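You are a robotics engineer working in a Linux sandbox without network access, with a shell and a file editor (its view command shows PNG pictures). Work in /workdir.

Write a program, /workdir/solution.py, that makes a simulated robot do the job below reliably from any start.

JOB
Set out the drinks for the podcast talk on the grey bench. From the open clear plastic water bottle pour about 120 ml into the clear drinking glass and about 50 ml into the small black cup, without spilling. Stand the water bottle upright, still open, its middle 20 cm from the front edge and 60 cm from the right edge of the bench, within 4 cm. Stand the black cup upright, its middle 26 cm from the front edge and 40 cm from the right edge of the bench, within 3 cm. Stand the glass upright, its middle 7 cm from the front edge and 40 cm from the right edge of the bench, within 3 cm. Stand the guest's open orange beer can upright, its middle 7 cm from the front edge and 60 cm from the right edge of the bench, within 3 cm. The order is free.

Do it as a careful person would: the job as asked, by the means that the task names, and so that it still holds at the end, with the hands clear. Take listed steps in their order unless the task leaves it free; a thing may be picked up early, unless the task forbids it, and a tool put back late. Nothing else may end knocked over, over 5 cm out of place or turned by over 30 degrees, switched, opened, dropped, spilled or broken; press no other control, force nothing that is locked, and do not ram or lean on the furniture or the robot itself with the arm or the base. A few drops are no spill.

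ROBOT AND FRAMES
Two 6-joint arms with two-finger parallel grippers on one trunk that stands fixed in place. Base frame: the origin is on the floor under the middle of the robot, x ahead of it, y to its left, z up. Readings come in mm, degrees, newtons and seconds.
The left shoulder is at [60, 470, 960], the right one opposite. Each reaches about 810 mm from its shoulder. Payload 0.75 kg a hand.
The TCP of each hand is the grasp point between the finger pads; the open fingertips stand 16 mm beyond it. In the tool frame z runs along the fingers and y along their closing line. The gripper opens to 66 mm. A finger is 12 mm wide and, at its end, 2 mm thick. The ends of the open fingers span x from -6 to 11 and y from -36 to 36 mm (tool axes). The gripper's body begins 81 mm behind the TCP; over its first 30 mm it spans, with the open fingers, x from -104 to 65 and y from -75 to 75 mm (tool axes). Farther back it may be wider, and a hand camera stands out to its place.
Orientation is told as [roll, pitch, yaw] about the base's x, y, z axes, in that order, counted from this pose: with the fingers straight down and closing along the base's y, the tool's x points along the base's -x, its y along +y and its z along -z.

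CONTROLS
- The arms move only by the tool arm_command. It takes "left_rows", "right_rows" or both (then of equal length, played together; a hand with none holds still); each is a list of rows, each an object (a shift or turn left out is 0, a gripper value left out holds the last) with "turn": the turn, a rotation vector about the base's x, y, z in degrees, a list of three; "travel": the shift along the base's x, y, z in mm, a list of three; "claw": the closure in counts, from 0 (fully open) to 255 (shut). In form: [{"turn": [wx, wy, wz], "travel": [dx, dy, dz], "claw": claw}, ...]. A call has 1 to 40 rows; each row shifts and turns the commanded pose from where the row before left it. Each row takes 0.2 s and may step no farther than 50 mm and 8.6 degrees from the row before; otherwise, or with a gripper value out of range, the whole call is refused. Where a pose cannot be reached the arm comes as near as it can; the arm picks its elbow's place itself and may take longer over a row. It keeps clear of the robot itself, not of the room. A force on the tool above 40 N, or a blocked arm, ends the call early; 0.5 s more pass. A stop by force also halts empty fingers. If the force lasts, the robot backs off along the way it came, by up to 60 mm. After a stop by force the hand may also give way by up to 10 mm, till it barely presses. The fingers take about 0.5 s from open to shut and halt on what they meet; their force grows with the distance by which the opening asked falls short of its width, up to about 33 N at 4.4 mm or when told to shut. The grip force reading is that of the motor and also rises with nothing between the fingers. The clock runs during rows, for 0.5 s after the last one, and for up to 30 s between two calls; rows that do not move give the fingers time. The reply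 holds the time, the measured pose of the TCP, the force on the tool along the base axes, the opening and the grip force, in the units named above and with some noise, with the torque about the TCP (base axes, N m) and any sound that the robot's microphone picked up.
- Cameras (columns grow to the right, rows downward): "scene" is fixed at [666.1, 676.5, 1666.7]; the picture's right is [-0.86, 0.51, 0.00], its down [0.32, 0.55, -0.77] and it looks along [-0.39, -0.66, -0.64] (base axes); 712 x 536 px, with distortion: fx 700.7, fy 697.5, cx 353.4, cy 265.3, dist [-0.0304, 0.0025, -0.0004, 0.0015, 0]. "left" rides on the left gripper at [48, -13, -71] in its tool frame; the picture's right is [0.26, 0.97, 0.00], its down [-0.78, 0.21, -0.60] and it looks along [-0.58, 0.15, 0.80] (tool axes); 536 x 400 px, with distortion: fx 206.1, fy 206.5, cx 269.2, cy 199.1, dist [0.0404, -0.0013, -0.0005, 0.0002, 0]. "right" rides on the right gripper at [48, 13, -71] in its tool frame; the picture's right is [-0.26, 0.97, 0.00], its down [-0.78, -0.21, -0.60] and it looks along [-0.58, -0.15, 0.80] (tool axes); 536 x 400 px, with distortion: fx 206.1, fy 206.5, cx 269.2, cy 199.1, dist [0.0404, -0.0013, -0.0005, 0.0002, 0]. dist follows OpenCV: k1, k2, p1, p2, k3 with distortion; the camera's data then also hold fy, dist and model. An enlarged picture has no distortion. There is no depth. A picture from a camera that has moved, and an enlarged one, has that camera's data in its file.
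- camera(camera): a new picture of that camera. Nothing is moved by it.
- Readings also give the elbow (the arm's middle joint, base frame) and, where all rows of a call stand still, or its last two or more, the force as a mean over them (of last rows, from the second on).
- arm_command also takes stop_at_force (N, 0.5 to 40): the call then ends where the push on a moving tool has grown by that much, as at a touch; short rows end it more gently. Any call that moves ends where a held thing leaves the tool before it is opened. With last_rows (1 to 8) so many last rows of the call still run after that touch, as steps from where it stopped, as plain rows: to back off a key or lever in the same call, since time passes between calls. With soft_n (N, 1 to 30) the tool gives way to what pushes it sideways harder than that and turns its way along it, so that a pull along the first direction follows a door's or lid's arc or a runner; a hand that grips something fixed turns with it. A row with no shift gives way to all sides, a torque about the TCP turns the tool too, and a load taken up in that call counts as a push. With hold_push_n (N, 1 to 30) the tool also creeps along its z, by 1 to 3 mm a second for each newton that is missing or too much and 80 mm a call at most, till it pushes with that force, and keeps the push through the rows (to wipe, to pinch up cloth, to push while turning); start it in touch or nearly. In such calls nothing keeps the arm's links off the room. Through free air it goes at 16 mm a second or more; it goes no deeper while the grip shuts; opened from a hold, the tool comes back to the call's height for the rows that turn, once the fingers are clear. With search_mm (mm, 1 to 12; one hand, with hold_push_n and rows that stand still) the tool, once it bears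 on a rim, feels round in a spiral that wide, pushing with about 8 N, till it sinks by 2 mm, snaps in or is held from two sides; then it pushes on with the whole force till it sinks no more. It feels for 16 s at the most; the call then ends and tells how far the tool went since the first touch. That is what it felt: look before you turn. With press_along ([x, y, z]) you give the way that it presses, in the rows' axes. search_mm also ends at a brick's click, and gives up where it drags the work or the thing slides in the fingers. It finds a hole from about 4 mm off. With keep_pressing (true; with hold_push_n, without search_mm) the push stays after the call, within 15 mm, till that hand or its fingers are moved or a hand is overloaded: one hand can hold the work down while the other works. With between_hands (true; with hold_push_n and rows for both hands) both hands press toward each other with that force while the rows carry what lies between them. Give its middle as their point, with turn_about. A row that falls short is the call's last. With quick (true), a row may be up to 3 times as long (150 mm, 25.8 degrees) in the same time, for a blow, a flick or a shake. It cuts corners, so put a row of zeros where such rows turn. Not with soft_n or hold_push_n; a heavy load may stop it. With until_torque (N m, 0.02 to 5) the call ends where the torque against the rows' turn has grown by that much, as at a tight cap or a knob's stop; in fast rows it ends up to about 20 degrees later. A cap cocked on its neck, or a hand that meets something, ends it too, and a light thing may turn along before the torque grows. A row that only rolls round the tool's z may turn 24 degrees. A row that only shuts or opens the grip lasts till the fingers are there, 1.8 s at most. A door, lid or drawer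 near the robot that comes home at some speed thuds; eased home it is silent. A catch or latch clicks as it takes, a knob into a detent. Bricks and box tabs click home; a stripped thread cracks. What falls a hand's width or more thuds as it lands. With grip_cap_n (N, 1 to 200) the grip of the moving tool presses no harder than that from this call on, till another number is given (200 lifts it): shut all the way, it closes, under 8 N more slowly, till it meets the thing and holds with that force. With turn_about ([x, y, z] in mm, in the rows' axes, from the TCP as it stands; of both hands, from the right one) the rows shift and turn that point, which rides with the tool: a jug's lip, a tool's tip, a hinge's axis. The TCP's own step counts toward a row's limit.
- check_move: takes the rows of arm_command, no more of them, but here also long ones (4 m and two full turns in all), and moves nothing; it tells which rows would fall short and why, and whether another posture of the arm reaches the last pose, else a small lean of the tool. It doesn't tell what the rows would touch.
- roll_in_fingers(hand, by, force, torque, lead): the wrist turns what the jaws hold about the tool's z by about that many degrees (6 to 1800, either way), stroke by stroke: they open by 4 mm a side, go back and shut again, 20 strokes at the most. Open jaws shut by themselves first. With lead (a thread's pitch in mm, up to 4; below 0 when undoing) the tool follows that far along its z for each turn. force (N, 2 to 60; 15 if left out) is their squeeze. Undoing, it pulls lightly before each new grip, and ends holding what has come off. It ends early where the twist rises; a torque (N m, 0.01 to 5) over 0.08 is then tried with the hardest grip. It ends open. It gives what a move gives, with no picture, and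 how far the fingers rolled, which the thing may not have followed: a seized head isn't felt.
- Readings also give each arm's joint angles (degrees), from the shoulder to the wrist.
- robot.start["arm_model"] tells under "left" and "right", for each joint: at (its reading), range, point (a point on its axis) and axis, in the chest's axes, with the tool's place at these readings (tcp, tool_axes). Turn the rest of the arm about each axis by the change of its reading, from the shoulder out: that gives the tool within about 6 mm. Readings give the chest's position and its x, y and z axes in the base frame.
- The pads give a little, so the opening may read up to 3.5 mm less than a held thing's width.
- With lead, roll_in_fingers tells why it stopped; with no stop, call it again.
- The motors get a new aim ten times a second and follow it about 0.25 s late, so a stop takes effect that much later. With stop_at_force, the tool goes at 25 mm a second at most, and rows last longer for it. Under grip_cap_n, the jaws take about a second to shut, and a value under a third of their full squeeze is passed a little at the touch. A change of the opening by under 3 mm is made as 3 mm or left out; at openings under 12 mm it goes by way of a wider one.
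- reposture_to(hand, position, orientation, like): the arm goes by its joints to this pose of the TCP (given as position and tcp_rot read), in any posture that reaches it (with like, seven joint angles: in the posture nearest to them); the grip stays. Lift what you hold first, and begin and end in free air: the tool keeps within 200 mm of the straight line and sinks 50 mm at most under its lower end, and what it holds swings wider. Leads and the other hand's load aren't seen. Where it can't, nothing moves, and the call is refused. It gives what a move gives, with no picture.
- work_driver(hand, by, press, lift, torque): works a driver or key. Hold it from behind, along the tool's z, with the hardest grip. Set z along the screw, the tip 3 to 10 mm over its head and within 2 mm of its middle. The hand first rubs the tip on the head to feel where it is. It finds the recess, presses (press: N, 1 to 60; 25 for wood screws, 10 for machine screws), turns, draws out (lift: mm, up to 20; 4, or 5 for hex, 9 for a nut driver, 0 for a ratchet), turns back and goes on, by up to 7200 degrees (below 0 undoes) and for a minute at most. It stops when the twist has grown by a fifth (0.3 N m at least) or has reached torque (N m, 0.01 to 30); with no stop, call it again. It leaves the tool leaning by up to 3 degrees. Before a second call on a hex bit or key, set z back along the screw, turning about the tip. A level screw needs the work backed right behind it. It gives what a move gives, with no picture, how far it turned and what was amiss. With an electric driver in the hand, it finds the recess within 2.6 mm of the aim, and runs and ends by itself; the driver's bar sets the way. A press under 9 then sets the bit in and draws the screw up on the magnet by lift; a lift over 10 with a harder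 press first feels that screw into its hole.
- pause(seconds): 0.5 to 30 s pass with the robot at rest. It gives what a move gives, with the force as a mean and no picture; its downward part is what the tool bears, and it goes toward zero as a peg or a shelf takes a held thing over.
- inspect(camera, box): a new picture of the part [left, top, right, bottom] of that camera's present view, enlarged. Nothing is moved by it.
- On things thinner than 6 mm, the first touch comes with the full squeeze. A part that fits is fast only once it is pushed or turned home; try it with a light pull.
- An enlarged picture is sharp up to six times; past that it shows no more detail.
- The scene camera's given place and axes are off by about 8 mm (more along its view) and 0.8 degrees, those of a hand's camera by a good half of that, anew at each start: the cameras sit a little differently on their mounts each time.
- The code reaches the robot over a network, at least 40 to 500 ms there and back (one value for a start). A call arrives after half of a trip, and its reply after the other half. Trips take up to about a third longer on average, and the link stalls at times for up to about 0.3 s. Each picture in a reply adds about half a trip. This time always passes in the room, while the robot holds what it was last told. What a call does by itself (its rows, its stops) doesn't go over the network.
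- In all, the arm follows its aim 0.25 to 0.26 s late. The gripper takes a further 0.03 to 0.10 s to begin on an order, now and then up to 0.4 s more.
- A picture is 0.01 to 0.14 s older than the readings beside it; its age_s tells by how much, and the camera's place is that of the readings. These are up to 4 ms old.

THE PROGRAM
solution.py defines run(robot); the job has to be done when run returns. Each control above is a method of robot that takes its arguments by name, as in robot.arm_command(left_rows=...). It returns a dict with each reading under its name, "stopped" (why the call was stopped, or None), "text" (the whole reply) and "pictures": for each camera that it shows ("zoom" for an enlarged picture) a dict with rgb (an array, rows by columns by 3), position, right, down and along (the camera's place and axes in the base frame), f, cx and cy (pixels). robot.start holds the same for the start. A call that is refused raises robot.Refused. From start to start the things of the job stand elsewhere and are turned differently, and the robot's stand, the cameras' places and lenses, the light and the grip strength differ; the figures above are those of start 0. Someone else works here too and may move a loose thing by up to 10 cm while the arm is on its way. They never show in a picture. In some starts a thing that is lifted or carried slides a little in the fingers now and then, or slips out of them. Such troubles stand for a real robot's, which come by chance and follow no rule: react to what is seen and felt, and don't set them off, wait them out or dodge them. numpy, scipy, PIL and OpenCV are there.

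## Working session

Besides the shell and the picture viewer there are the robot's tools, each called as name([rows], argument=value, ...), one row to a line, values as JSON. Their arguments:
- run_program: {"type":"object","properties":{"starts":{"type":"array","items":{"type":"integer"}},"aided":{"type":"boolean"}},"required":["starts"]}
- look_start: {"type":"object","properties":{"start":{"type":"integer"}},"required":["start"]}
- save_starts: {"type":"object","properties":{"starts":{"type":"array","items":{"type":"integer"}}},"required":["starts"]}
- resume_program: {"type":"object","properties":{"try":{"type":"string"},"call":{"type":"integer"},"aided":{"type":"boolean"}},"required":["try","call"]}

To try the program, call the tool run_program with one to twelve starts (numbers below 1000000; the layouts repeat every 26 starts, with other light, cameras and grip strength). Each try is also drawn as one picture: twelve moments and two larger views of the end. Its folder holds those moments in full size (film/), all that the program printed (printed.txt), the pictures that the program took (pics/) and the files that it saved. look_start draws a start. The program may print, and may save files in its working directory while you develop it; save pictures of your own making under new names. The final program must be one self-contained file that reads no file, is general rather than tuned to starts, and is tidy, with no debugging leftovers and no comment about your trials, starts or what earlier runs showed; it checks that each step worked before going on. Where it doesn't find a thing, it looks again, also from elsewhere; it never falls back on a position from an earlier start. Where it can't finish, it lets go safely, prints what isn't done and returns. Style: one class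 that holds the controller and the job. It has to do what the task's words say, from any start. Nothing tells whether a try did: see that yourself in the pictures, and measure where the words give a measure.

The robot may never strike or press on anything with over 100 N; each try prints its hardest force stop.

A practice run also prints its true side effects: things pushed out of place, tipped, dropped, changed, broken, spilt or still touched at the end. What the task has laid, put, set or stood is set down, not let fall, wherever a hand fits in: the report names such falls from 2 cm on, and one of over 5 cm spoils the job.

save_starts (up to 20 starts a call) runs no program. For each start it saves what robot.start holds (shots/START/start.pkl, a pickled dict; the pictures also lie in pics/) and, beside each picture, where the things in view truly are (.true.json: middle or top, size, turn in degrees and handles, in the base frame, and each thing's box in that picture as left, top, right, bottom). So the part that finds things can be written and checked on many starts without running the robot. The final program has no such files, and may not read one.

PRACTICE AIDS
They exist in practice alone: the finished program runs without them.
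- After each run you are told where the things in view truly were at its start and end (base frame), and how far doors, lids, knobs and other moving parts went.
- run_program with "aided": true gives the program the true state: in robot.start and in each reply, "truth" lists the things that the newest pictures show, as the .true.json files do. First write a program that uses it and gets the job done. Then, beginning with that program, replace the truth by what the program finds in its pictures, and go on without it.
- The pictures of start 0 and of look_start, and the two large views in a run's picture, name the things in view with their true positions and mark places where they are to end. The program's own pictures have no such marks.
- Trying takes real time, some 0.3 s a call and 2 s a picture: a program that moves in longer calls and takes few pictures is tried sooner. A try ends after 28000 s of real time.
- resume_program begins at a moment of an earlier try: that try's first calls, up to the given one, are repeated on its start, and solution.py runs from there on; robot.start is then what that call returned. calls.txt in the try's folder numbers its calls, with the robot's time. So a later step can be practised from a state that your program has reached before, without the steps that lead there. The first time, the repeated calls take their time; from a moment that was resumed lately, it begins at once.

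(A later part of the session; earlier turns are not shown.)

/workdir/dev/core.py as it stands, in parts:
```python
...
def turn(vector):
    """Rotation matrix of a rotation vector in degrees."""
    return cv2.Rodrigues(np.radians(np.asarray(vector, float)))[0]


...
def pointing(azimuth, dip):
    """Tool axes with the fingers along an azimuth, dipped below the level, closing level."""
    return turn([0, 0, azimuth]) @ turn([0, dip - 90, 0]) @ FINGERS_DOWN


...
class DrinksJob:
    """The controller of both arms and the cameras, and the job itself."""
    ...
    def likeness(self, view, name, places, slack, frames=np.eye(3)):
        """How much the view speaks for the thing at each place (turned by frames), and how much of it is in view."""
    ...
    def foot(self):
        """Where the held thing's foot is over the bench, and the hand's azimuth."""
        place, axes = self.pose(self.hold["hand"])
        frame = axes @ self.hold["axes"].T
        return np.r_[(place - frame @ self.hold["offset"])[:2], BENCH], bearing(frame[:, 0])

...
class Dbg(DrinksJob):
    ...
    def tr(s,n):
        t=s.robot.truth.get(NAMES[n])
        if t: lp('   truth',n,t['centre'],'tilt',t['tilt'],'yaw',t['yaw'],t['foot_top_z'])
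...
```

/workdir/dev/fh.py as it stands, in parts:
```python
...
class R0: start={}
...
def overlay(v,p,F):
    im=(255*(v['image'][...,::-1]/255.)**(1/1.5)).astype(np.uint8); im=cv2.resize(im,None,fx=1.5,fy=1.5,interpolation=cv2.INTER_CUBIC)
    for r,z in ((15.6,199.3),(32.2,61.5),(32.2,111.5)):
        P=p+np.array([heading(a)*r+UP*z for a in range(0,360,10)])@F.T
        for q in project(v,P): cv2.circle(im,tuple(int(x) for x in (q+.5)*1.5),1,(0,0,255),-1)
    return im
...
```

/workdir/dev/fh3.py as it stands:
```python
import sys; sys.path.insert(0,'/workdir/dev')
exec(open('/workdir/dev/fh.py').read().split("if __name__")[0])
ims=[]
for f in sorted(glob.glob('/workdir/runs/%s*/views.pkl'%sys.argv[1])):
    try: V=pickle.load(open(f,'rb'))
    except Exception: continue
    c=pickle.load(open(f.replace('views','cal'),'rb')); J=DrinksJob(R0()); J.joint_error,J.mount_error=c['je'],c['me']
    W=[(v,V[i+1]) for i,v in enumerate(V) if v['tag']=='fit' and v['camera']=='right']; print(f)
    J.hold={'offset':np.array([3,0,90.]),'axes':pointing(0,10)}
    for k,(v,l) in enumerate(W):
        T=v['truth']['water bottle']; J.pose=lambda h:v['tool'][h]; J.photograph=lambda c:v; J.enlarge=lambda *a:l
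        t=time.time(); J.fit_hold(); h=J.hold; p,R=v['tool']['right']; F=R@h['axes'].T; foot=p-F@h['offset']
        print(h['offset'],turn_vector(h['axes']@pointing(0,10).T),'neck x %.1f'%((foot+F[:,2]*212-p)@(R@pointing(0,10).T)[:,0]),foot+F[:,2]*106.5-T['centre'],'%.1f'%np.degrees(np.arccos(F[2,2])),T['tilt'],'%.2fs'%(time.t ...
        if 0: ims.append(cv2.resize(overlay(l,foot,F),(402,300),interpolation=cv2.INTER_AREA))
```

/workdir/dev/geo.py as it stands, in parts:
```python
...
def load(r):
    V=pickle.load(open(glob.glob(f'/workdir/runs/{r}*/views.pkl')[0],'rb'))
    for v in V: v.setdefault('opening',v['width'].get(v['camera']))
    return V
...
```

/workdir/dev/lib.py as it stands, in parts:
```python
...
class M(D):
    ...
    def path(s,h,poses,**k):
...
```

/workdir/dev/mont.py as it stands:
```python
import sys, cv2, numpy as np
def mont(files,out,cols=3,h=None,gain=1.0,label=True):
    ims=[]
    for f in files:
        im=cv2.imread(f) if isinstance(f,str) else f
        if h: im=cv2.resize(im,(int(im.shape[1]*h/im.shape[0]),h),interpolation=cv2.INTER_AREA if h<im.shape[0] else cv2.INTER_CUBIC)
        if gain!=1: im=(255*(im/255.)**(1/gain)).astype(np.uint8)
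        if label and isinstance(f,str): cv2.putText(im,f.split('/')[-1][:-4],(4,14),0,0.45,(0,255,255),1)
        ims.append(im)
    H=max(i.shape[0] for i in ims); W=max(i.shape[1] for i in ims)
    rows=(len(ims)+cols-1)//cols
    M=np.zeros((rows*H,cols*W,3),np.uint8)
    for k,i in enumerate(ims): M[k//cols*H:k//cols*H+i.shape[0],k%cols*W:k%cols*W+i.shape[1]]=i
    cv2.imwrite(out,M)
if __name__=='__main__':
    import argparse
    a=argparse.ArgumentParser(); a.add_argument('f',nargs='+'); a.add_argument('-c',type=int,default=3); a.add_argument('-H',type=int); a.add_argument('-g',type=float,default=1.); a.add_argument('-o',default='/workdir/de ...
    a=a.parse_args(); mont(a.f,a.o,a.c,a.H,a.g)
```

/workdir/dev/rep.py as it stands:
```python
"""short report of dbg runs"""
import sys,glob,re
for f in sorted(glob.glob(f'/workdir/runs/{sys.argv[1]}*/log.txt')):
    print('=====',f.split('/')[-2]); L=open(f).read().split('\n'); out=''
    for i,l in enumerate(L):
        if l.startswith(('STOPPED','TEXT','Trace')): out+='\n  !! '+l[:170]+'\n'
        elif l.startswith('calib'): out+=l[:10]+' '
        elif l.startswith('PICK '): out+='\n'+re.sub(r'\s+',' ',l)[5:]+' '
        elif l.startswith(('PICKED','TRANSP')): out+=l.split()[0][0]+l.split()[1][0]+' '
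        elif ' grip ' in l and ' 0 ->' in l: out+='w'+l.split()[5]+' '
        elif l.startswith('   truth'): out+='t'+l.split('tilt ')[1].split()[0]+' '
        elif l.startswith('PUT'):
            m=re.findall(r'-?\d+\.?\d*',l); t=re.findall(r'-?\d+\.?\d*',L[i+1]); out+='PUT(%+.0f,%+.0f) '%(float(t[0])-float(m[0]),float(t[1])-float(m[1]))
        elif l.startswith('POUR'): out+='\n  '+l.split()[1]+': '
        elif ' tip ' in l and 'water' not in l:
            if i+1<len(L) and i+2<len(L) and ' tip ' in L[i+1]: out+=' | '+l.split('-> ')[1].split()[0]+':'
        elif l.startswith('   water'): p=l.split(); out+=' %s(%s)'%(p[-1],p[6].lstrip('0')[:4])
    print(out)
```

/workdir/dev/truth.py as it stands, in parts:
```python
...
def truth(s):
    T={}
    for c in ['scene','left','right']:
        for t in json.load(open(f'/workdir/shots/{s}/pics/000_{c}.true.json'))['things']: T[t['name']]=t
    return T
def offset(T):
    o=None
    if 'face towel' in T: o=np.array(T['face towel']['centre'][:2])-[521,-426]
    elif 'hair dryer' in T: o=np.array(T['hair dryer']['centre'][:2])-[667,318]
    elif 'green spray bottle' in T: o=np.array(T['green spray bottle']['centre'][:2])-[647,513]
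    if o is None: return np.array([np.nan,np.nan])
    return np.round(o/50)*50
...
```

```bash
cd /workdir && timeout 560 python3 dev/fh3.py '036_start5[39]' 2>&1 | cut -c1-150; python3 dev/rep.py 036_start59; grep -n "fit\| tip \|POUR\|STOPP\|TEXT" runs/036_start59/log.txt | cut -c1-190 | tail -42
```

```text
/workdir/runs/036_start53/views.pkl
[-0.3  0.2 83.2] [-0.   0.3 -0. ] neck x -0.3 [-0.7  1.8  3.2] 54.7 54 0.54s
[-0.4  0.4 82.7] [-0.   0.5 -0. ] neck x -0.9 [-1.4  3.1  2.7] 63.5 63 0.57s
[-0.8  0.7 83.3] [-0.   0.6 -0. ] neck x -0.6 [-1.1  2.5  2.3] 71.5 71 0.56s
[-0.3  0.7 83.5] [-0.  0. -0.] neck x 0.3 [-1.2  2.2  2.8] 75.5 75 0.55s
[-1.   0.7 83. ] [-0.   0.2 -0. ] neck x 0.5 [-0.8  3.2  1.9] 78.7 78 0.54s
[-0.9  0.8 83.2] [-0.   0.2 -0. ] neck x 0.4 [-0.8  2.9  1.9] 81.0 81 0.53s
[-3.8 -0.1 84. ] [-0.  1. -0.] neck x 1.5 [-0.9  2.9  1.7] 79.5 80 0.52s
[-4.5  0.2 83.7] [-0.   1.1 -0. ] neck x 2.1 [-1.   2.8  1.9] 82.6 83 0.51s
[-4.1 -0.  84.3] [-0.   0.9 -0. ] neck x 2.2 [-0.7  3.   1.6] 82.5 83 0.53s
[-4.6 -0.1 83.8] [-0.   1.2 -0. ] neck x 1.9 [-1.   2.9  1.2] 85.0 85 0.56s
[-4.5 -0.2 83.7] [-0.   1.3 -0. ] neck x 1.6 [-0.7  3.   1.2] 86.0 86 0.66s
[-5.8 -0.3 83.8] [-0.   5.4 -0. ] neck x -6.2 [0.2 8.1 0.6] 84.3 85 0.81s
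[-2.1  0.2 90. ] [-0.   3.2 -0. ] neck x -4.7 [0.6 1.1 1.6] 86.5 87 0.73s
[-1.6  0.1 90.2] [-0.  3. -0.] neck x -4.8 [0.  1.4 1.4] 87.1 87 0.61s
[-2.   0.1 89.8] [-0.   3.1 -0. ] neck x -4.5 [0.4 1.2 1.2] 88.5 89 0.57s
/workdir/runs/036_start59/views.pkl
[11.3 -0.6 91.1] [0.  2.7 0. ] neck x -17.0 [-6.1 -3.5  3.8] 53.7 53 0.54s
[12.3 -0.6 91.8] [0.  2.4 0. ] neck x -17.4 [-6.3 -4.5  2.3] 64.2 63 0.55s
[12.6 -0.2 92.6] [0.  2.5 0. ] neck x -17.8 [-6.4 -4.3  1.9] 73.4 73 0.52s
[ 4.1  0.  92.4] [0.  6.9 0. ] neck x -18.4 [-1.4  0.6 -0.3] 75.1 76 0.53s
[ 5.2 -0.2 90.4] [0.  5.9 0. ] neck x -17.7 [-3.   0.5  0.3] 78.6 79 0.53s
[ 3.6 -0.4 92.2] [0.  7.2 0. ] neck x -18.5 [-0.7  0.5 -0.6] 79.8 81 0.54s
[ 6.1 -0.4 91.3] [0.  5.5 0. ] neck x -17.7 [-3.1 -0.  -0.2] 81.7 82 0.53s
[ 1.1  0.1 80. ] [0.  8.8 0. ] neck x -21.4 [-22.1 -12.2   8.6] 76.4 83 0.59s
[-7.7  0.2 78.4] [0.  9.3 0. ] neck x -14.0 [-17.8  -6.4   5.9] 77.8 84 0.54s
[-18.5  -0.3  78.4] [0.  0.5 0. ] neck x 17.3 [-5.3  1.1  1.8] 79.9 84 0.58s
===== 036_start59
calib 1148 
cup [ 0. -30.4 42. ] dip 60.0 az 29.0 w4.8 PT t5 TT t9 PUT(+7,+4) t0 
glass [ 0. -37.4 84. ] dip 60.0 az 22.36 w4.6 PT t2 TT t2 PUT(+6,+1) t0 
cup [ 0. 30.4 42. ] dip 60.0 az 5.06 w5.1 PT t1 TT t2 PUT(+2,+7) t0 
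bottle [ 3. 0. 90.] dip 10.0 az 18.06 w59.3 PT t0 
  !! STOPPED 135 stopped in row 5 (right hand): the force on the tool passed its limit at 40 N (the readings are from after the stop); the commanded pose is now the measured o
TF t2 TT t1 PUT(+10,+7) t0 
bottle [ 3. 0. 90.] dip 10.0 az 25.71 w57.7 PT t0 TT t2 
  glass:  126(.006) | 66.5: 19(.006) | 74.9: 12(.004) | 78.8: 4(.036) 5(.032) | 81.1: 49(.044) 48(.049) | 82.2: 79(.059) 79(.063) | 83.7: 108(.059) 106(.064) | 83.8: 120(.056) 118(.058)PUT(-1,-7) t2 
bottle [ 3. 0. 90.] dip 10.0 az 29.64 PF t2 
bottle [ 3. 0. 90.] dip 10.0 az 28.89 PF t2 
bottle [ 3. 0. 90.] dip 10.0 az 29.13 PF t2 
bottle [ 3. 0. 90.] dip 10.0 az 28.98 w59.6 PT t4 TT t4 
  cup:  3(.344) | 83.7: 29(1.07) 29(1.08) | 83.7: 40(1.12) 40(1.11) | 84.0: 47(1.09) 46(1.14)TF t4 PUT(+13,+8) t2 
bottle [ 3. 0. 90.] dip 10.0 az -4.75 PF t2 
bottle [ 3. 0. 90.] dip 10.0 az -4.75 PF t2 
bottle [ 3. 0. 90.] dip 10.0 az -4.75 PF t2 
bottle [ 3. 0. 90.] dip 10.0 az -4.71 PF t2 
bottle [ 3. 0. 90.] dip 10.0 az -4.73 PF t2 
bottle [ 3. 0. 90.] dip 10.0 az -4.75 PF t2 
bottle [ 3. 0. 90.] dip 10.0 az -4.78 PF t2 
bottle [ 3. 0. 90.] dip 10.0 az -4.75 PF t2 
bottle [ 3. 0. 90.] dip 10.0 az -4.75 PF t2 
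bottle [ 3. 0. 90.] dip 10.0 az -4.77 PF t2 
bottle [ 3. 0. 90.] dip 10.0 az -4.73 PF t2 
bottle [ 3. 0. 90.] dip 10.0 az -4.81 PF t2 
bottle [ 3. 0. 90.] dip 10.0 az -4.75 PF t2 
bottle [ 3. 0. 90.] dip 10.0 az -4.75 PF t2 
bottle [ 3. 0. 90.] dip 10.0 az -4.77 PF t2 
bottle [ 3. 0. 90.] dip 10.0 az -4.75 PF t2 
bottle [ 3. 0. 90.] dip 10.0 az -4.73 PF t2 
bottle [ 3. 0. 90.] dip 10.0 az -4.7 PF t2 
bottle [ 3. 0. 90.] dip 10.0 az -4.75 PF t2 
bottle [ 3. 0. 90.] dip 10.0 az -4.73 PF t2 
bottle [ 3. 0. 90.] dip 10.0 az -4.75 PF t2 
bottle [ 3. 0. 90.] dip 10.0 az -4.75 PF t2 
bottle [ 3. 0. 90.] dip 10.0 az -4.73 PF t2 
bottle [ 3. 0. 90.] dip 10.0 az -4.73 PF t2 
bottle [ 3. 0. 90.] dip 10.0 az -4.75 PF t2 
bottle [ 3. 0. 90.] dip 10.0 az -4.75 PF t2 
bottle [ 3. 0. 90.] dip 10.0 az -4.77 PF t2 
bottle [ 3. 0. 90.] dip 10.0 az -4.77 PF t2 
bottle [ 3. 0. 90.] dip 10.0 az -4.75 PF t2 
bottle [ 3. 0. 90.] dip 10.0 az -4.75 PF t2 
156:STOPPED 135 stopped in row 5 (right hand): the force on the tool passed its limit at 40 N (the readings are from after the stop); the commanded pose is now the measured one
199:POUR glass stance [66.2 70. ] swing 35 vantage [-62.2  24.   71.5 -10.5  23.8  11. ]
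201:#168 t221.0 tip glass 0.0 -> 0.5 True lip [-112.6    0.7  244. ] poured 0 R 484 brink 477 w 56.8
203:#170 t227.7 tip glass 55.0 -> 54.6 True lip [  2.3   0.2 167.7] poured 0 R 477 brink 477 w 55.4
206:   fit v 61 off [ 4.1 -1.8 91.9] lean [0.  6.8 0. ] mid err [-3.2  1.2  0.7] tilt 52.6 53
207:#174 t232.4 tip glass 66.9 -> 66.5 True lip [  2.7  -0.2 130.8] poured 0 R 461 brink 507 w 55.4
208:#176 t236.3 tip glass 63.0 -> 63.2 True lip [  1.4  -0.3 145.1] poured 0 R 469 brink 507 w 55.4
211:   fit v 64 off [ 0.2 -2.  90.9] lean [0.  8.6 0. ] mid err [-1.4  3.8 -2. ] tilt 62.1 64
212:#181 t242.9 tip glass 75.1 -> 74.9 True lip [  2.6  -0.5 121.9] poured 0 R 415 brink 461 w 55.4
213:#183 t246.8 tip glass 71.4 -> 71.4 True lip [  2.6  -0.1 124.5] poured 0 R 440 brink 461 w 55.4
216:   fit v 67 off [ 3.6 -0.9 91. ] lean [0.  7.1 0. ] mid err [-2.4  1.9 -1. ] tilt 71.8 73
217:#188 t252.6 tip glass 78.8 -> 78.8 True lip [  2.   -0.7 117.7] poured 0 R 367 brink 415 w 55.4
218:#190 t256.4 tip glass 75.3 -> 75.3 True lip [  1.6  -0.2 119.9] poured 0 R 411 brink 415 w 55.4
223:   fit v 71 off [-1.1 -2.1 91.4] lean [-0.   9.4  0. ] mid err [-0.3  4.4 -3.5] tilt 74.3 76
224:#197 t264.2 tip glass 81.1 -> 81.1 True lip [  1.9   0.1 115.7] poured 5 R 324 brink 370 w 55.4
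225:#199 t268.1 tip glass 77.6 -> 77.3 True lip [  3.1  -0.8 119.5] poured 5 R 389 brink 370 w 55.4
230:   fit v 75 off [-1.9 -2.4 91.1] lean [0.  9.8 0. ] mid err [ 0.5  4.1 -4. ] tilt 77.3 79
231:#206 t275.7 tip glass 81.9 -> 82.2 True lip [  2.2   0.6 114.1] poured 49 R 300 brink 355 w 55.4
232:#208 t279.6 tip glass 78.7 -> 78.7 True lip [  1.9   0.2 117.6] poured 49 R 368 brink 355 w 55.4
237:   fit v 79 off [-1.5 -2.2 91.6] lean [ 0.   9.9 -0. ] mid err [ 1.   3.7 -3.6] tilt 78.8 81
238:#215 t287.2 tip glass 83.4 -> 83.7 True lip [  1.3   1.3 114. ] poured 79 R 268 brink 321 w 55.4
239:#217 t291.1 tip glass 80.2 -> 80.1 True lip [  1.6   0.7 116.5] poured 79 R 343 brink 321 w 55.4
244:   fit v 83 off [-1.3 -2.4 91.6] lean [0.  9.4 0. ] mid err [ 0.7  3.8 -4.3] tilt 80.3 82
245:#224 t298.6 tip glass 83.5 -> 83.8 True lip [  3.    0.4 111.4] poured 107 R 265 brink 287 w 55.4
246:#226 t302.4 tip glass 80.3 -> 80.3 True lip [  2.1  -0.5 116.5] poured 107 R 339 brink 287 w 55.4
251:#231 t315.3 tip glass 0.0 -> 0.1 True lip [-114.5   -0.2  244.5] poured 119 R 484 brink 273 w 55.2
351:POUR cup stance [41.9 75. ] swing 20 vantage [ -48.1   40.1   35.4  -13.9   51.3 -108.2]
353:#302 t403.4 tip cup 0.0 -> -0.1 True lip [-114.7   -0.2  243.7] poured 0 R 0 brink 273 w 59.6
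355:#304 t411.7 tip cup 79.0 -> 78.5 True lip [ 1.4 -0.4 89.8] poured 0 R 372 brink 273 w 59.6
358:   fit v 118 off [-13.7  -1.5  82.2] lean [-0. -2. -0.] mid err [-5.1 -4.6  1.8] tilt 79.0 83
359:#308 t415.0 tip cup 83.6 -> 83.7 True lip [ 1.   1.  75.1] poured 0 R 267 brink 303 w 59.6
360:#310 t418.8 tip cup 80.1 -> 80.2 True lip [ 0.8 -0.4 85.2] poured 0 R 342 brink 303 w 59.6
365:   fit v 122 off [-13.8  -1.1  82.1] lean [-0.  -2.1 -0. ] mid err [-6.1 -4.8  0.9] tilt 80.4 84
366:#317 t426.0 tip cup 83.8 -> 83.7 True lip [ 1.5  0.6 74.7] poured 29 R 267 brink 290 w 59.6
367:#319 t429.9 tip cup 80.2 -> 80.4 True lip [ 1.6  0.4 83.4] poured 29 R 338 brink 290 w 59.3
372:   fit v 126 off [-13.9  -0.7  82. ] lean [-0.  -1.9 -0. ] mid err [-6.3 -4.4  1.5] tilt 80.5 84
373:#326 t437.2 tip cup 83.9 -> 84.0 True lip [ 3.1 -0.4 74. ] poured 40 R 260 brink 274 w 59.3
374:#328 t441.0 tip cup 80.5 -> 80.6 True lip [ 1.6 -0.8 83.2] poured 40 R 334 brink 274 w 59.3
379:#333 t453.8 tip cup 0.0 -> -0.5 True lip [-114.7   -0.3  246. ] poured 47 R 0 brink 265 w 59.3
```

```bash
cd /workdir && grep -n "fit\| tip \|POUR\|STOPP\|TEXT\|PICK\|PUT" runs/036_start53/log.txt | cut -c1-190 | sed -n '/POUR cup/,$p' | head -40; cat dev/fh.py | head -40
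```

```text
284:POUR cup stance [39.8 75. ] swing 20 vantage [ -51.6   33.7   41.6  -14.1   51.6 -108. ]
286:#273 t436.4 tip cup 0.0 -> -0.0 True lip [-114.3    0.1  244. ] poured 0 R 0 brink 150 w 58.8
288:#275 t445.4 tip cup 84.9 -> 85.4 True lip [ 3.3  0.8 71.5] poured 0 R 230 brink 150 w 58.8
291:   fit v 109 off [-5.9 -0.3 83.7] lean [-0.   5.5  0. ] mid err [0.2 8.2 0.6] tilt 84.3 85
292:#279 t449.3 tip cup 89.1 -> 89.3 True lip [ 2.3  0.  72.4] poured 0 R 143 brink 180 w 58.8
293:#281 t453.4 tip cup 85.8 -> 85.9 True lip [ 0.3 -0.7 74.9] poured 0 R 218 brink 180 w 58.8
298:   fit v 113 off [-1.9  0.2 90. ] lean [-0.   3.1  0. ] mid err [0.5 1.1 1.7] tilt 86.5 87
299:#288 t461.8 tip cup 90.5 -> 90.3 True lip [ 2.  -0.1 76.6] poured 11 R 121 brink 150 w 58.8
300:#290 t465.9 tip cup 86.9 -> 87.2 True lip [ 2.3  1.1 73.1] poured 11 R 188 brink 150 w 58.8
307:   fit v 118 off [-1.9  0.2 90. ] lean [-0.   3.2  0. ] mid err [0.2 1.7 1.4] tilt 87.0 87
308:#299 t477.2 tip cup 91.7 -> 91.9 True lip [ 1.4 -0.6 75.2] poured 22 R 90 brink 126 w 58.8
309:#301 t481.3 tip cup 88.4 -> 88.5 True lip [ 2.4  0.8 73.2] poured 22 R 160 brink 126 w 58.8
314:   fit v 122 off [-2.2  0.1 89.8] lean [-0.   3.1  0. ] mid err [0.6 1.3 1.1] tilt 88.5 89
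315:#308 t489.4 tip cup 92.0 -> 91.9 True lip [ 2.5 -0.4 73.4] poured 39 R 88 brink 101 w 58.8
316:#310 t493.6 tip cup 88.5 -> 88.4 True lip [ 2.5 -1.6 76.5] poured 39 R 163 brink 101 w 58.8
321:#316 t508.4 tip cup 0.0 -> -0.7 True lip [-117.8   -0.1  243.2] poured 47 R 0 brink 93 w 58.8
332:PUT bottle [490.5 -96.9 915. ]
340:PICK can [ 0.  0. 85.] dip 45.0 az -37.89
356:PICKED True
367:PUT can [363.6 -99.7 915. ]
import sys; sys.path.insert(0,'/workdir/dev')
import glob,pickle,time
exec(open('/workdir/dev/core.py').read())
from mont import mont
class R0: start={}
def fit(J,v,hold,dy=False):
    tcp,tool=v['tool']['right']; frame=tool@hold['axes'].T
    def poses(c):
        frames=frame@Rotation.from_rotvec(c[:,2:3]*[0,1,0]+c[:,4:5]*[1,0,0],degrees=True).as_matrix()
        return tcp-(frames@(hold['offset']+c[:,[0,3,1]])[...,None])[...,0],frames
    best=np.zeros(5)
    for reach,n,slack in (((9,30,10,0,0),(13,41,11,1,1),0.8),((1.5,1.5,2,dy,0),(11,11,11,7 if dy else 1,1),0.3)):
        c=best+np.stack(np.meshgrid(*[np.linspace(-h,h,k) for h,k in zip(reach,n)]),-1).reshape(-1,5)
        p,f=poses(c); s=J.likeness(v,'bottle',p,slack,f)[0]; best=c[s.argmax()]
    p,f=poses(best[None]); return best,s.max(),p[0],f[0]
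def overlay(v,p,F):
    im=(255*(v['image'][...,::-1]/255.)**(1/1.5)).astype(np.uint8); im=cv2.resize(im,None,fx=1.5,fy=1.5,interpolation=cv2.INTER_CUBIC)
    for r,z in ((15.6,199.3),(32.2,61.5),(32.2,111.5)):
        P=p+np.array([heading(a)*r+UP*z for a in range(0,360,10)])@F.T
        for q in project(v,P): cv2.circle(im,tuple(int(x) for x in (q+.5)*1.5),1,(0,0,255),-1)
    return im
if __name__=='__main__':
  ims=[]
  for f in sorted(glob.glob('/workdir/runs/03[345]*/views.pkl')):
    try: V=pickle.load(open(f,'rb'))
    except Exception: continue
    c=pickle.load(open(f.replace('views','cal'),'rb')); J=DrinksJob(R0()); J.joint_error,J.mount_error=c['je'],c['me']
    W=[v for v in V if v['tag']=='fit' and v['camera']=='right']; print(f)
    hold={'offset':np.array([3,0,90.]),'axes':pointing(0,10)}
    for k,v in enumerate(W):
        t=time.time(); b,s,p,F=fit(J,v,hold,dy=1.5); T=v['truth']['water bottle']
        if k%2==0: print(b,'%.2f'%s,'mid err',p+F[:,2]*106.5-T['centre'],'tilt %.1f'%np.degrees(np.arccos(F[2,2])),T['tilt'],'%.2fs'%(time.time()-t))
        if k==2: ims.append(overlay(v,p,F))
  mont(ims[:6],'/workdir/dev/m.png',3)
```

```bash
cd /workdir && cat > dev/fh4.py <<'E'
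import sys; sys.path.insert(0,'/workdir/dev')
exec(open('/workdir/dev/fh.py').read().split("if __name__")[0])
f='/workdir/runs/036_start53/views.pkl'
V=pickle.load(open(f,'rb'));c=pickle.load(open(f.replace('views','cal'),'rb')); J=DrinksJob(R0()); J.joint_error,J.mount_error=c['je'],c['me']
ims=[]
for k in (108,109,112,113):
  v=V[k]; p,R=v['tool']['right']; print(v['tag'],v['camera'],v['t'],v['truth']['water bottle']['centre'])
  for off,lean in (((-5.8,-.3,83.8),5.4),((-2.1,.2,90),3.2),((-4.5,-.2,83.7),1.3)):
    ax=turn([0,lean,0])@pointing(0,10); F=R@ax.T; foot=p-F@np.array(off)
    print(k,off,J.likeness(v,'bottle',foot[None],0.5,F[None]), foot+F[:,2]*106.5)
    if k<110: ims.append(cv2.resize(overlay(v,foot,F),(536,400),interpolation=cv2.INTER_AREA))
mont(ims,'/workdir/dev/m.png',3)
E
python3 dev/fh4.py
```

```text
fit right 445.4 [594.0, -395.0, 988.0]
108 (-5.8, -0.3, 83.8) (array([0.4]), array([0.8])) [ 594.2 -386.9  988.6]
108 (-2.1, 0.2, 90) (array([0.3]), array([0.7])) [ 594.8 -393.9  989.3]
108 (-4.5, -0.2, 83.7) (array([0.2]), array([0.8])) [ 594.6 -387.   988.6]
fit left 445.4 [594.0, -395.0, 988.0]
109 (-5.8, -0.3, 83.8) (array([0.1]), array([0.6])) [ 594.2 -386.9  988.6]
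109 (-2.1, 0.2, 90) (array([0.3]), array([0.6])) [ 594.8 -393.9  989.3]
109 (-4.5, -0.2, 83.7) (array([0.3]), array([0.6])) [ 594.6 -387.   988.6]
fit right 458.1 [596.0, -398.0, 992.0]
112 (-5.8, -0.3, 83.8) (array([0.4]), array([0.8])) [ 596.6 -389.9  992.8]
112 (-2.1, 0.2, 90) (array([0.3]), array([0.7])) [ 596.6 -396.9  993.6]
112 (-4.5, -0.2, 83.7) (array([0.3]), array([0.8])) [ 597.  -390.   992.8]
fit left 458.1 [596.0, -398.0, 992.0]
113 (-5.8, -0.3, 83.8) (array([0.2]), array([0.6])) [ 596.6 -389.9  992.8]
113 (-2.1, 0.2, 90) (array([0.3]), array([0.5])) [ 596.6 -396.9  993.6]
113 (-4.5, -0.2, 83.7) (array([0.3]), array([0.5])) [ 597.  -390.   992.8]
```

View /workdir/dev/m.png

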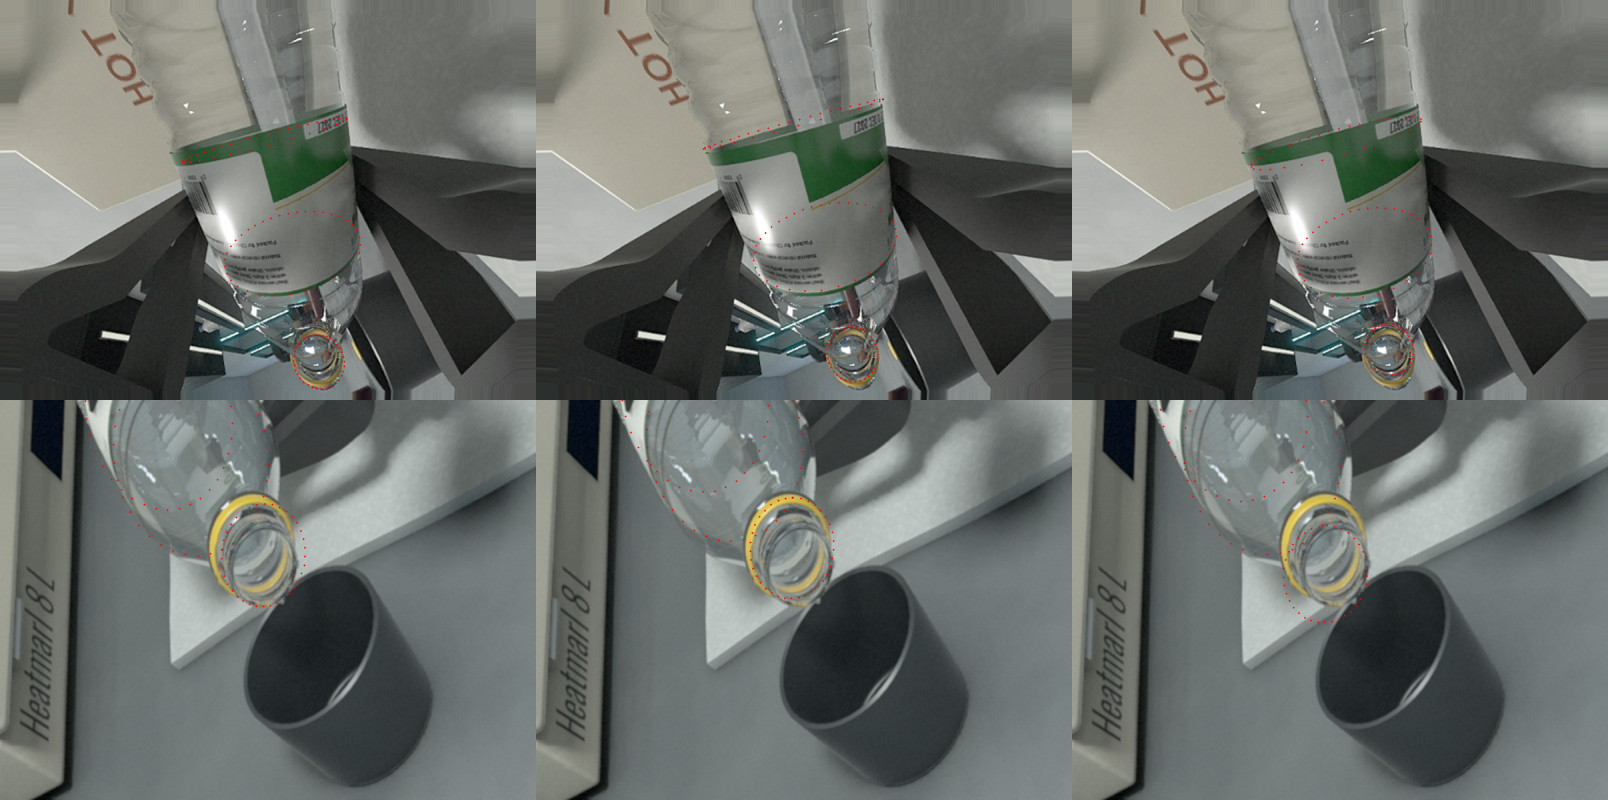

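View /workdir/start0/pics/000_scene.png

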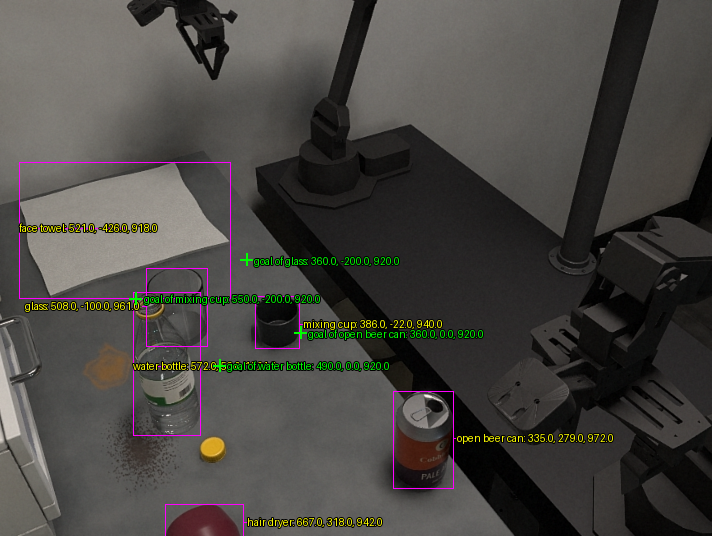

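```bash
cd /workdir && cat dev/truth.py; python3 - <<'E'
import sys; sys.path.insert(0,'dev')
import truth as tr, numpy as np
for s in range(26):
    T=tr.truth(s); o=tr.offset(T); c=np.array([290+o[0],-600+o[1]])
    print(s,c,{n[:9]:(np.array(t['centre'][:2])-c).astype(int).tolist() for n,t in T.items() if 'centre' in t and n in('water bottle','glass','mixing cup','open beer can')})
T=tr.truth(0)
for n,t in T.items(): print(n,{k:t[k] for k in t if k in('centre','size','yaw')})
E
```

```text
import json, numpy as np
def truth(s):
    T={}
    for c in ['scene','left','right']:
        for t in json.load(open(f'/workdir/shots/{s}/pics/000_{c}.true.json'))['things']: T[t['name']]=t
    return T
def offset(T):
    o=None
    if 'face towel' in T: o=np.array(T['face towel']['centre'][:2])-[521,-426]
    elif 'hair dryer' in T: o=np.array(T['hair dryer']['centre'][:2])-[667,318]
    elif 'green spray bottle' in T: o=np.array(T['green spray bottle']['centre'][:2])-[647,513]
    if o is None: return np.array([np.nan,np.nan])
    return np.round(o/50)*50
if __name__=='__main__':
  import pickle
  SL=np.array([60,470]);SR=np.array([60,-470])
  for s in range(26):
    T=truth(s); o=np.nan_to_num(offset(T),nan=1); d=pickle.load(open(f'/workdir/shots/{s}/start.pkl','rb'))
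    out=f'{s:2d} o{o.astype(int)} '
    for n,k,g in [('water bottle','B',(490,0)),('glass','G',(360,-200)),('mixing cup','C',(550,-200)),('open beer can','K',(360,0))]:
        if n in T:
            p=np.array(T[n]['centre'][:2]); g=g+o
            out+=f"{k}({p[0]-o[0]:.0f},{p[1]-o[1]:.0f}) R{np.linalg.norm(p-SR):.0f}/{np.linalg.norm(g-SR):.0f} "+(f"L{np.linalg.norm(p-SL):.0f}/{np.linalg.norm(g-SL):.0f} " if k in 'BK' else '')
    print(out,'cam',np.round(d['pictures']['scene']['position']).astype(int))
0 [ 290. -600.] {'water bot': [282, 653], 'glass': [218, 500], 'mixing cu': [96, 578], 'open beer': [45, 879]}
1 [ 290. -700.] {'water bot': [254, 653], 'glass': [316, 436], 'mixing cu': [41, 531], 'open beer': [169, 855]}
2 [ 240. -700.] {'water bot': [255, 595], 'glass': [270, 443], 'mixing cu': [26, 504], 'open beer': [170, 710]}
3 [ 290. -700.] {'water bot': [301, 619], 'glass': [322, 467], 'mixing cu': [189, 408], 'open beer': [143, 726]}
4 [ 290. -600.] {'water bot': [332, 648], 'glass': [279, 441], 'mixing cu': [112, 434], 'open beer': [118, 856]}
5 [ 290. -600.] {'water bot': [236, 561], 'glass': [269, 427], 'mixing cu': [146, 398], 'open beer': [37, 829]}
6 [ 240. -650.] {'water bot': [332, 551], 'glass': [311, 406], 'mixing cu': [178, 399], 'open beer': [102, 792]}
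7 [ 340. -650.] {'water bot': [300, 561], 'glass': [260, 406], 'mixing cu': [109, 399], 'open beer': [61, 887]}
8 [ 290. -600.] {'water bot': [311, 547], 'glass': [149, 416], 'mixing cu': [25, 515], 'open beer': [90, 778]}
9 [nan nan] {'water bot': [-9223372036854775808, -9223372036854775808], 'glass': [-9223372036854775808, -9223372036854775808], 'mixing cu': [-9223372036854775808, -9223372036854775808], 'open beer': [-9223372036854775808, -9223372036854775808]}
10 [ 290. -600.] {'water bot': [262, 612], 'glass': [308, 455], 'mixing cu': [120, 437], 'open beer': [74, 699]}
11 [ 240. -650.] {'water bot': [229, 599], 'glass': [190, 507], 'mixing cu': [82, 499], 'open beer': [181, 888]}
12 [ 290. -700.] {'water bot': [230, 645], 'glass': [327, 407], 'mixing cu': [179, 395], 'open beer': [61, 759]}
13 [ 240. -650.] {'water bot': [286, 590], 'glass': [148, 487], 'mixing cu': [47, 576], 'open beer': [86, 895]}
14 [ 240. -650.] {'water bot': [276, 599], 'glass': [312, 484], 'mixing cu': [37, 503], 'open beer': [40, 730]}
15 [ 290. -750.] {'water bot': [266, 536], 'glass': [278, 404], 'mixing cu': [96, 472], 'open beer': [182, 844]}
16 [ 240. -650.] {'water bot': [230, 582], 'glass': [185, 432], 'mixing cu': [62, 511], 'open beer': [66, 824]}
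17 [ 290. -650.] {'water bot': [243, 624], 'glass': [263, 487], 'mixing cu': [67, 497], 'open beer': [150, 806]}
18 [ 240. -650.] {'water bot': [320, 590], 'glass': [331, 475], 'mixing cu': [91, 465], 'open beer': [113, 902]}
19 [ 340. -650.] {'water bot': [319, 549], 'glass': [203, 431], 'mixing cu': [78, 391], 'open beer': [55, 780]}
20 [ 240. -650.] {'water bot': [228, 631], 'glass': [288, 410], 'mixing cu': [69, 465], 'open beer': [39, 765]}
21 [ 240. -650.] {'water bot': [240, 610], 'glass': [270, 512], 'mixing cu': [68, 425], 'open beer': [128, 898]}
22 [ 240. -700.] {'water bot': [298, 631], 'glass': [232, 449], 'mixing cu': [45, 564], 'open beer': [68, 729]}
23 [ 290. -600.] {'water bot': [253, 622], 'glass': [235, 512], 'mixing cu': [77, 381], 'open beer': [106, 864]}
24 [ 290. -600.] {'water bot': [284, 652], 'glass': [248, 463], 'mixing cu': [89, 480], 'open beer': [79, 706]}
25 [ 290. -600.] {'water bot': [298, 576], 'glass': [258, 445], 'mixing cu': [38, 535], 'open beer': [173, 741]}
water bottle {'centre': [572.0, 53.0, 1021.0], 'size': [64.0, 64.0, 213.0], 'yaw': 87.0}
glass {'centre': [508.0, -100.0, 961.0], 'size': [80.0, 78.0, 92.0], 'yaw': 32.0}
mixing cup {'centre': [386.0, -22.0, 940.0], 'size': [64.0, 62.0, 50.0], 'yaw': -100.0}
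open beer can {'centre': [335.0, 279.0, 972.0], 'size': [66.0, 64.0, 115.0], 'yaw': -174.0}
face towel {'centre': [521.0, -426.0, 918.0]}
green spray bottle {'centre': [647.0, 513.0, 1032.0], 'size': [86.0, 70.0, 234.0], 'yaw': -160.0}
hair dryer {'centre': [667.0, 318.0, 942.0], 'size': [170.0, 195.0, 80.0], 'yaw': -90.0}<stdin>:5: RuntimeWarning: invalid value encountered in cast
```

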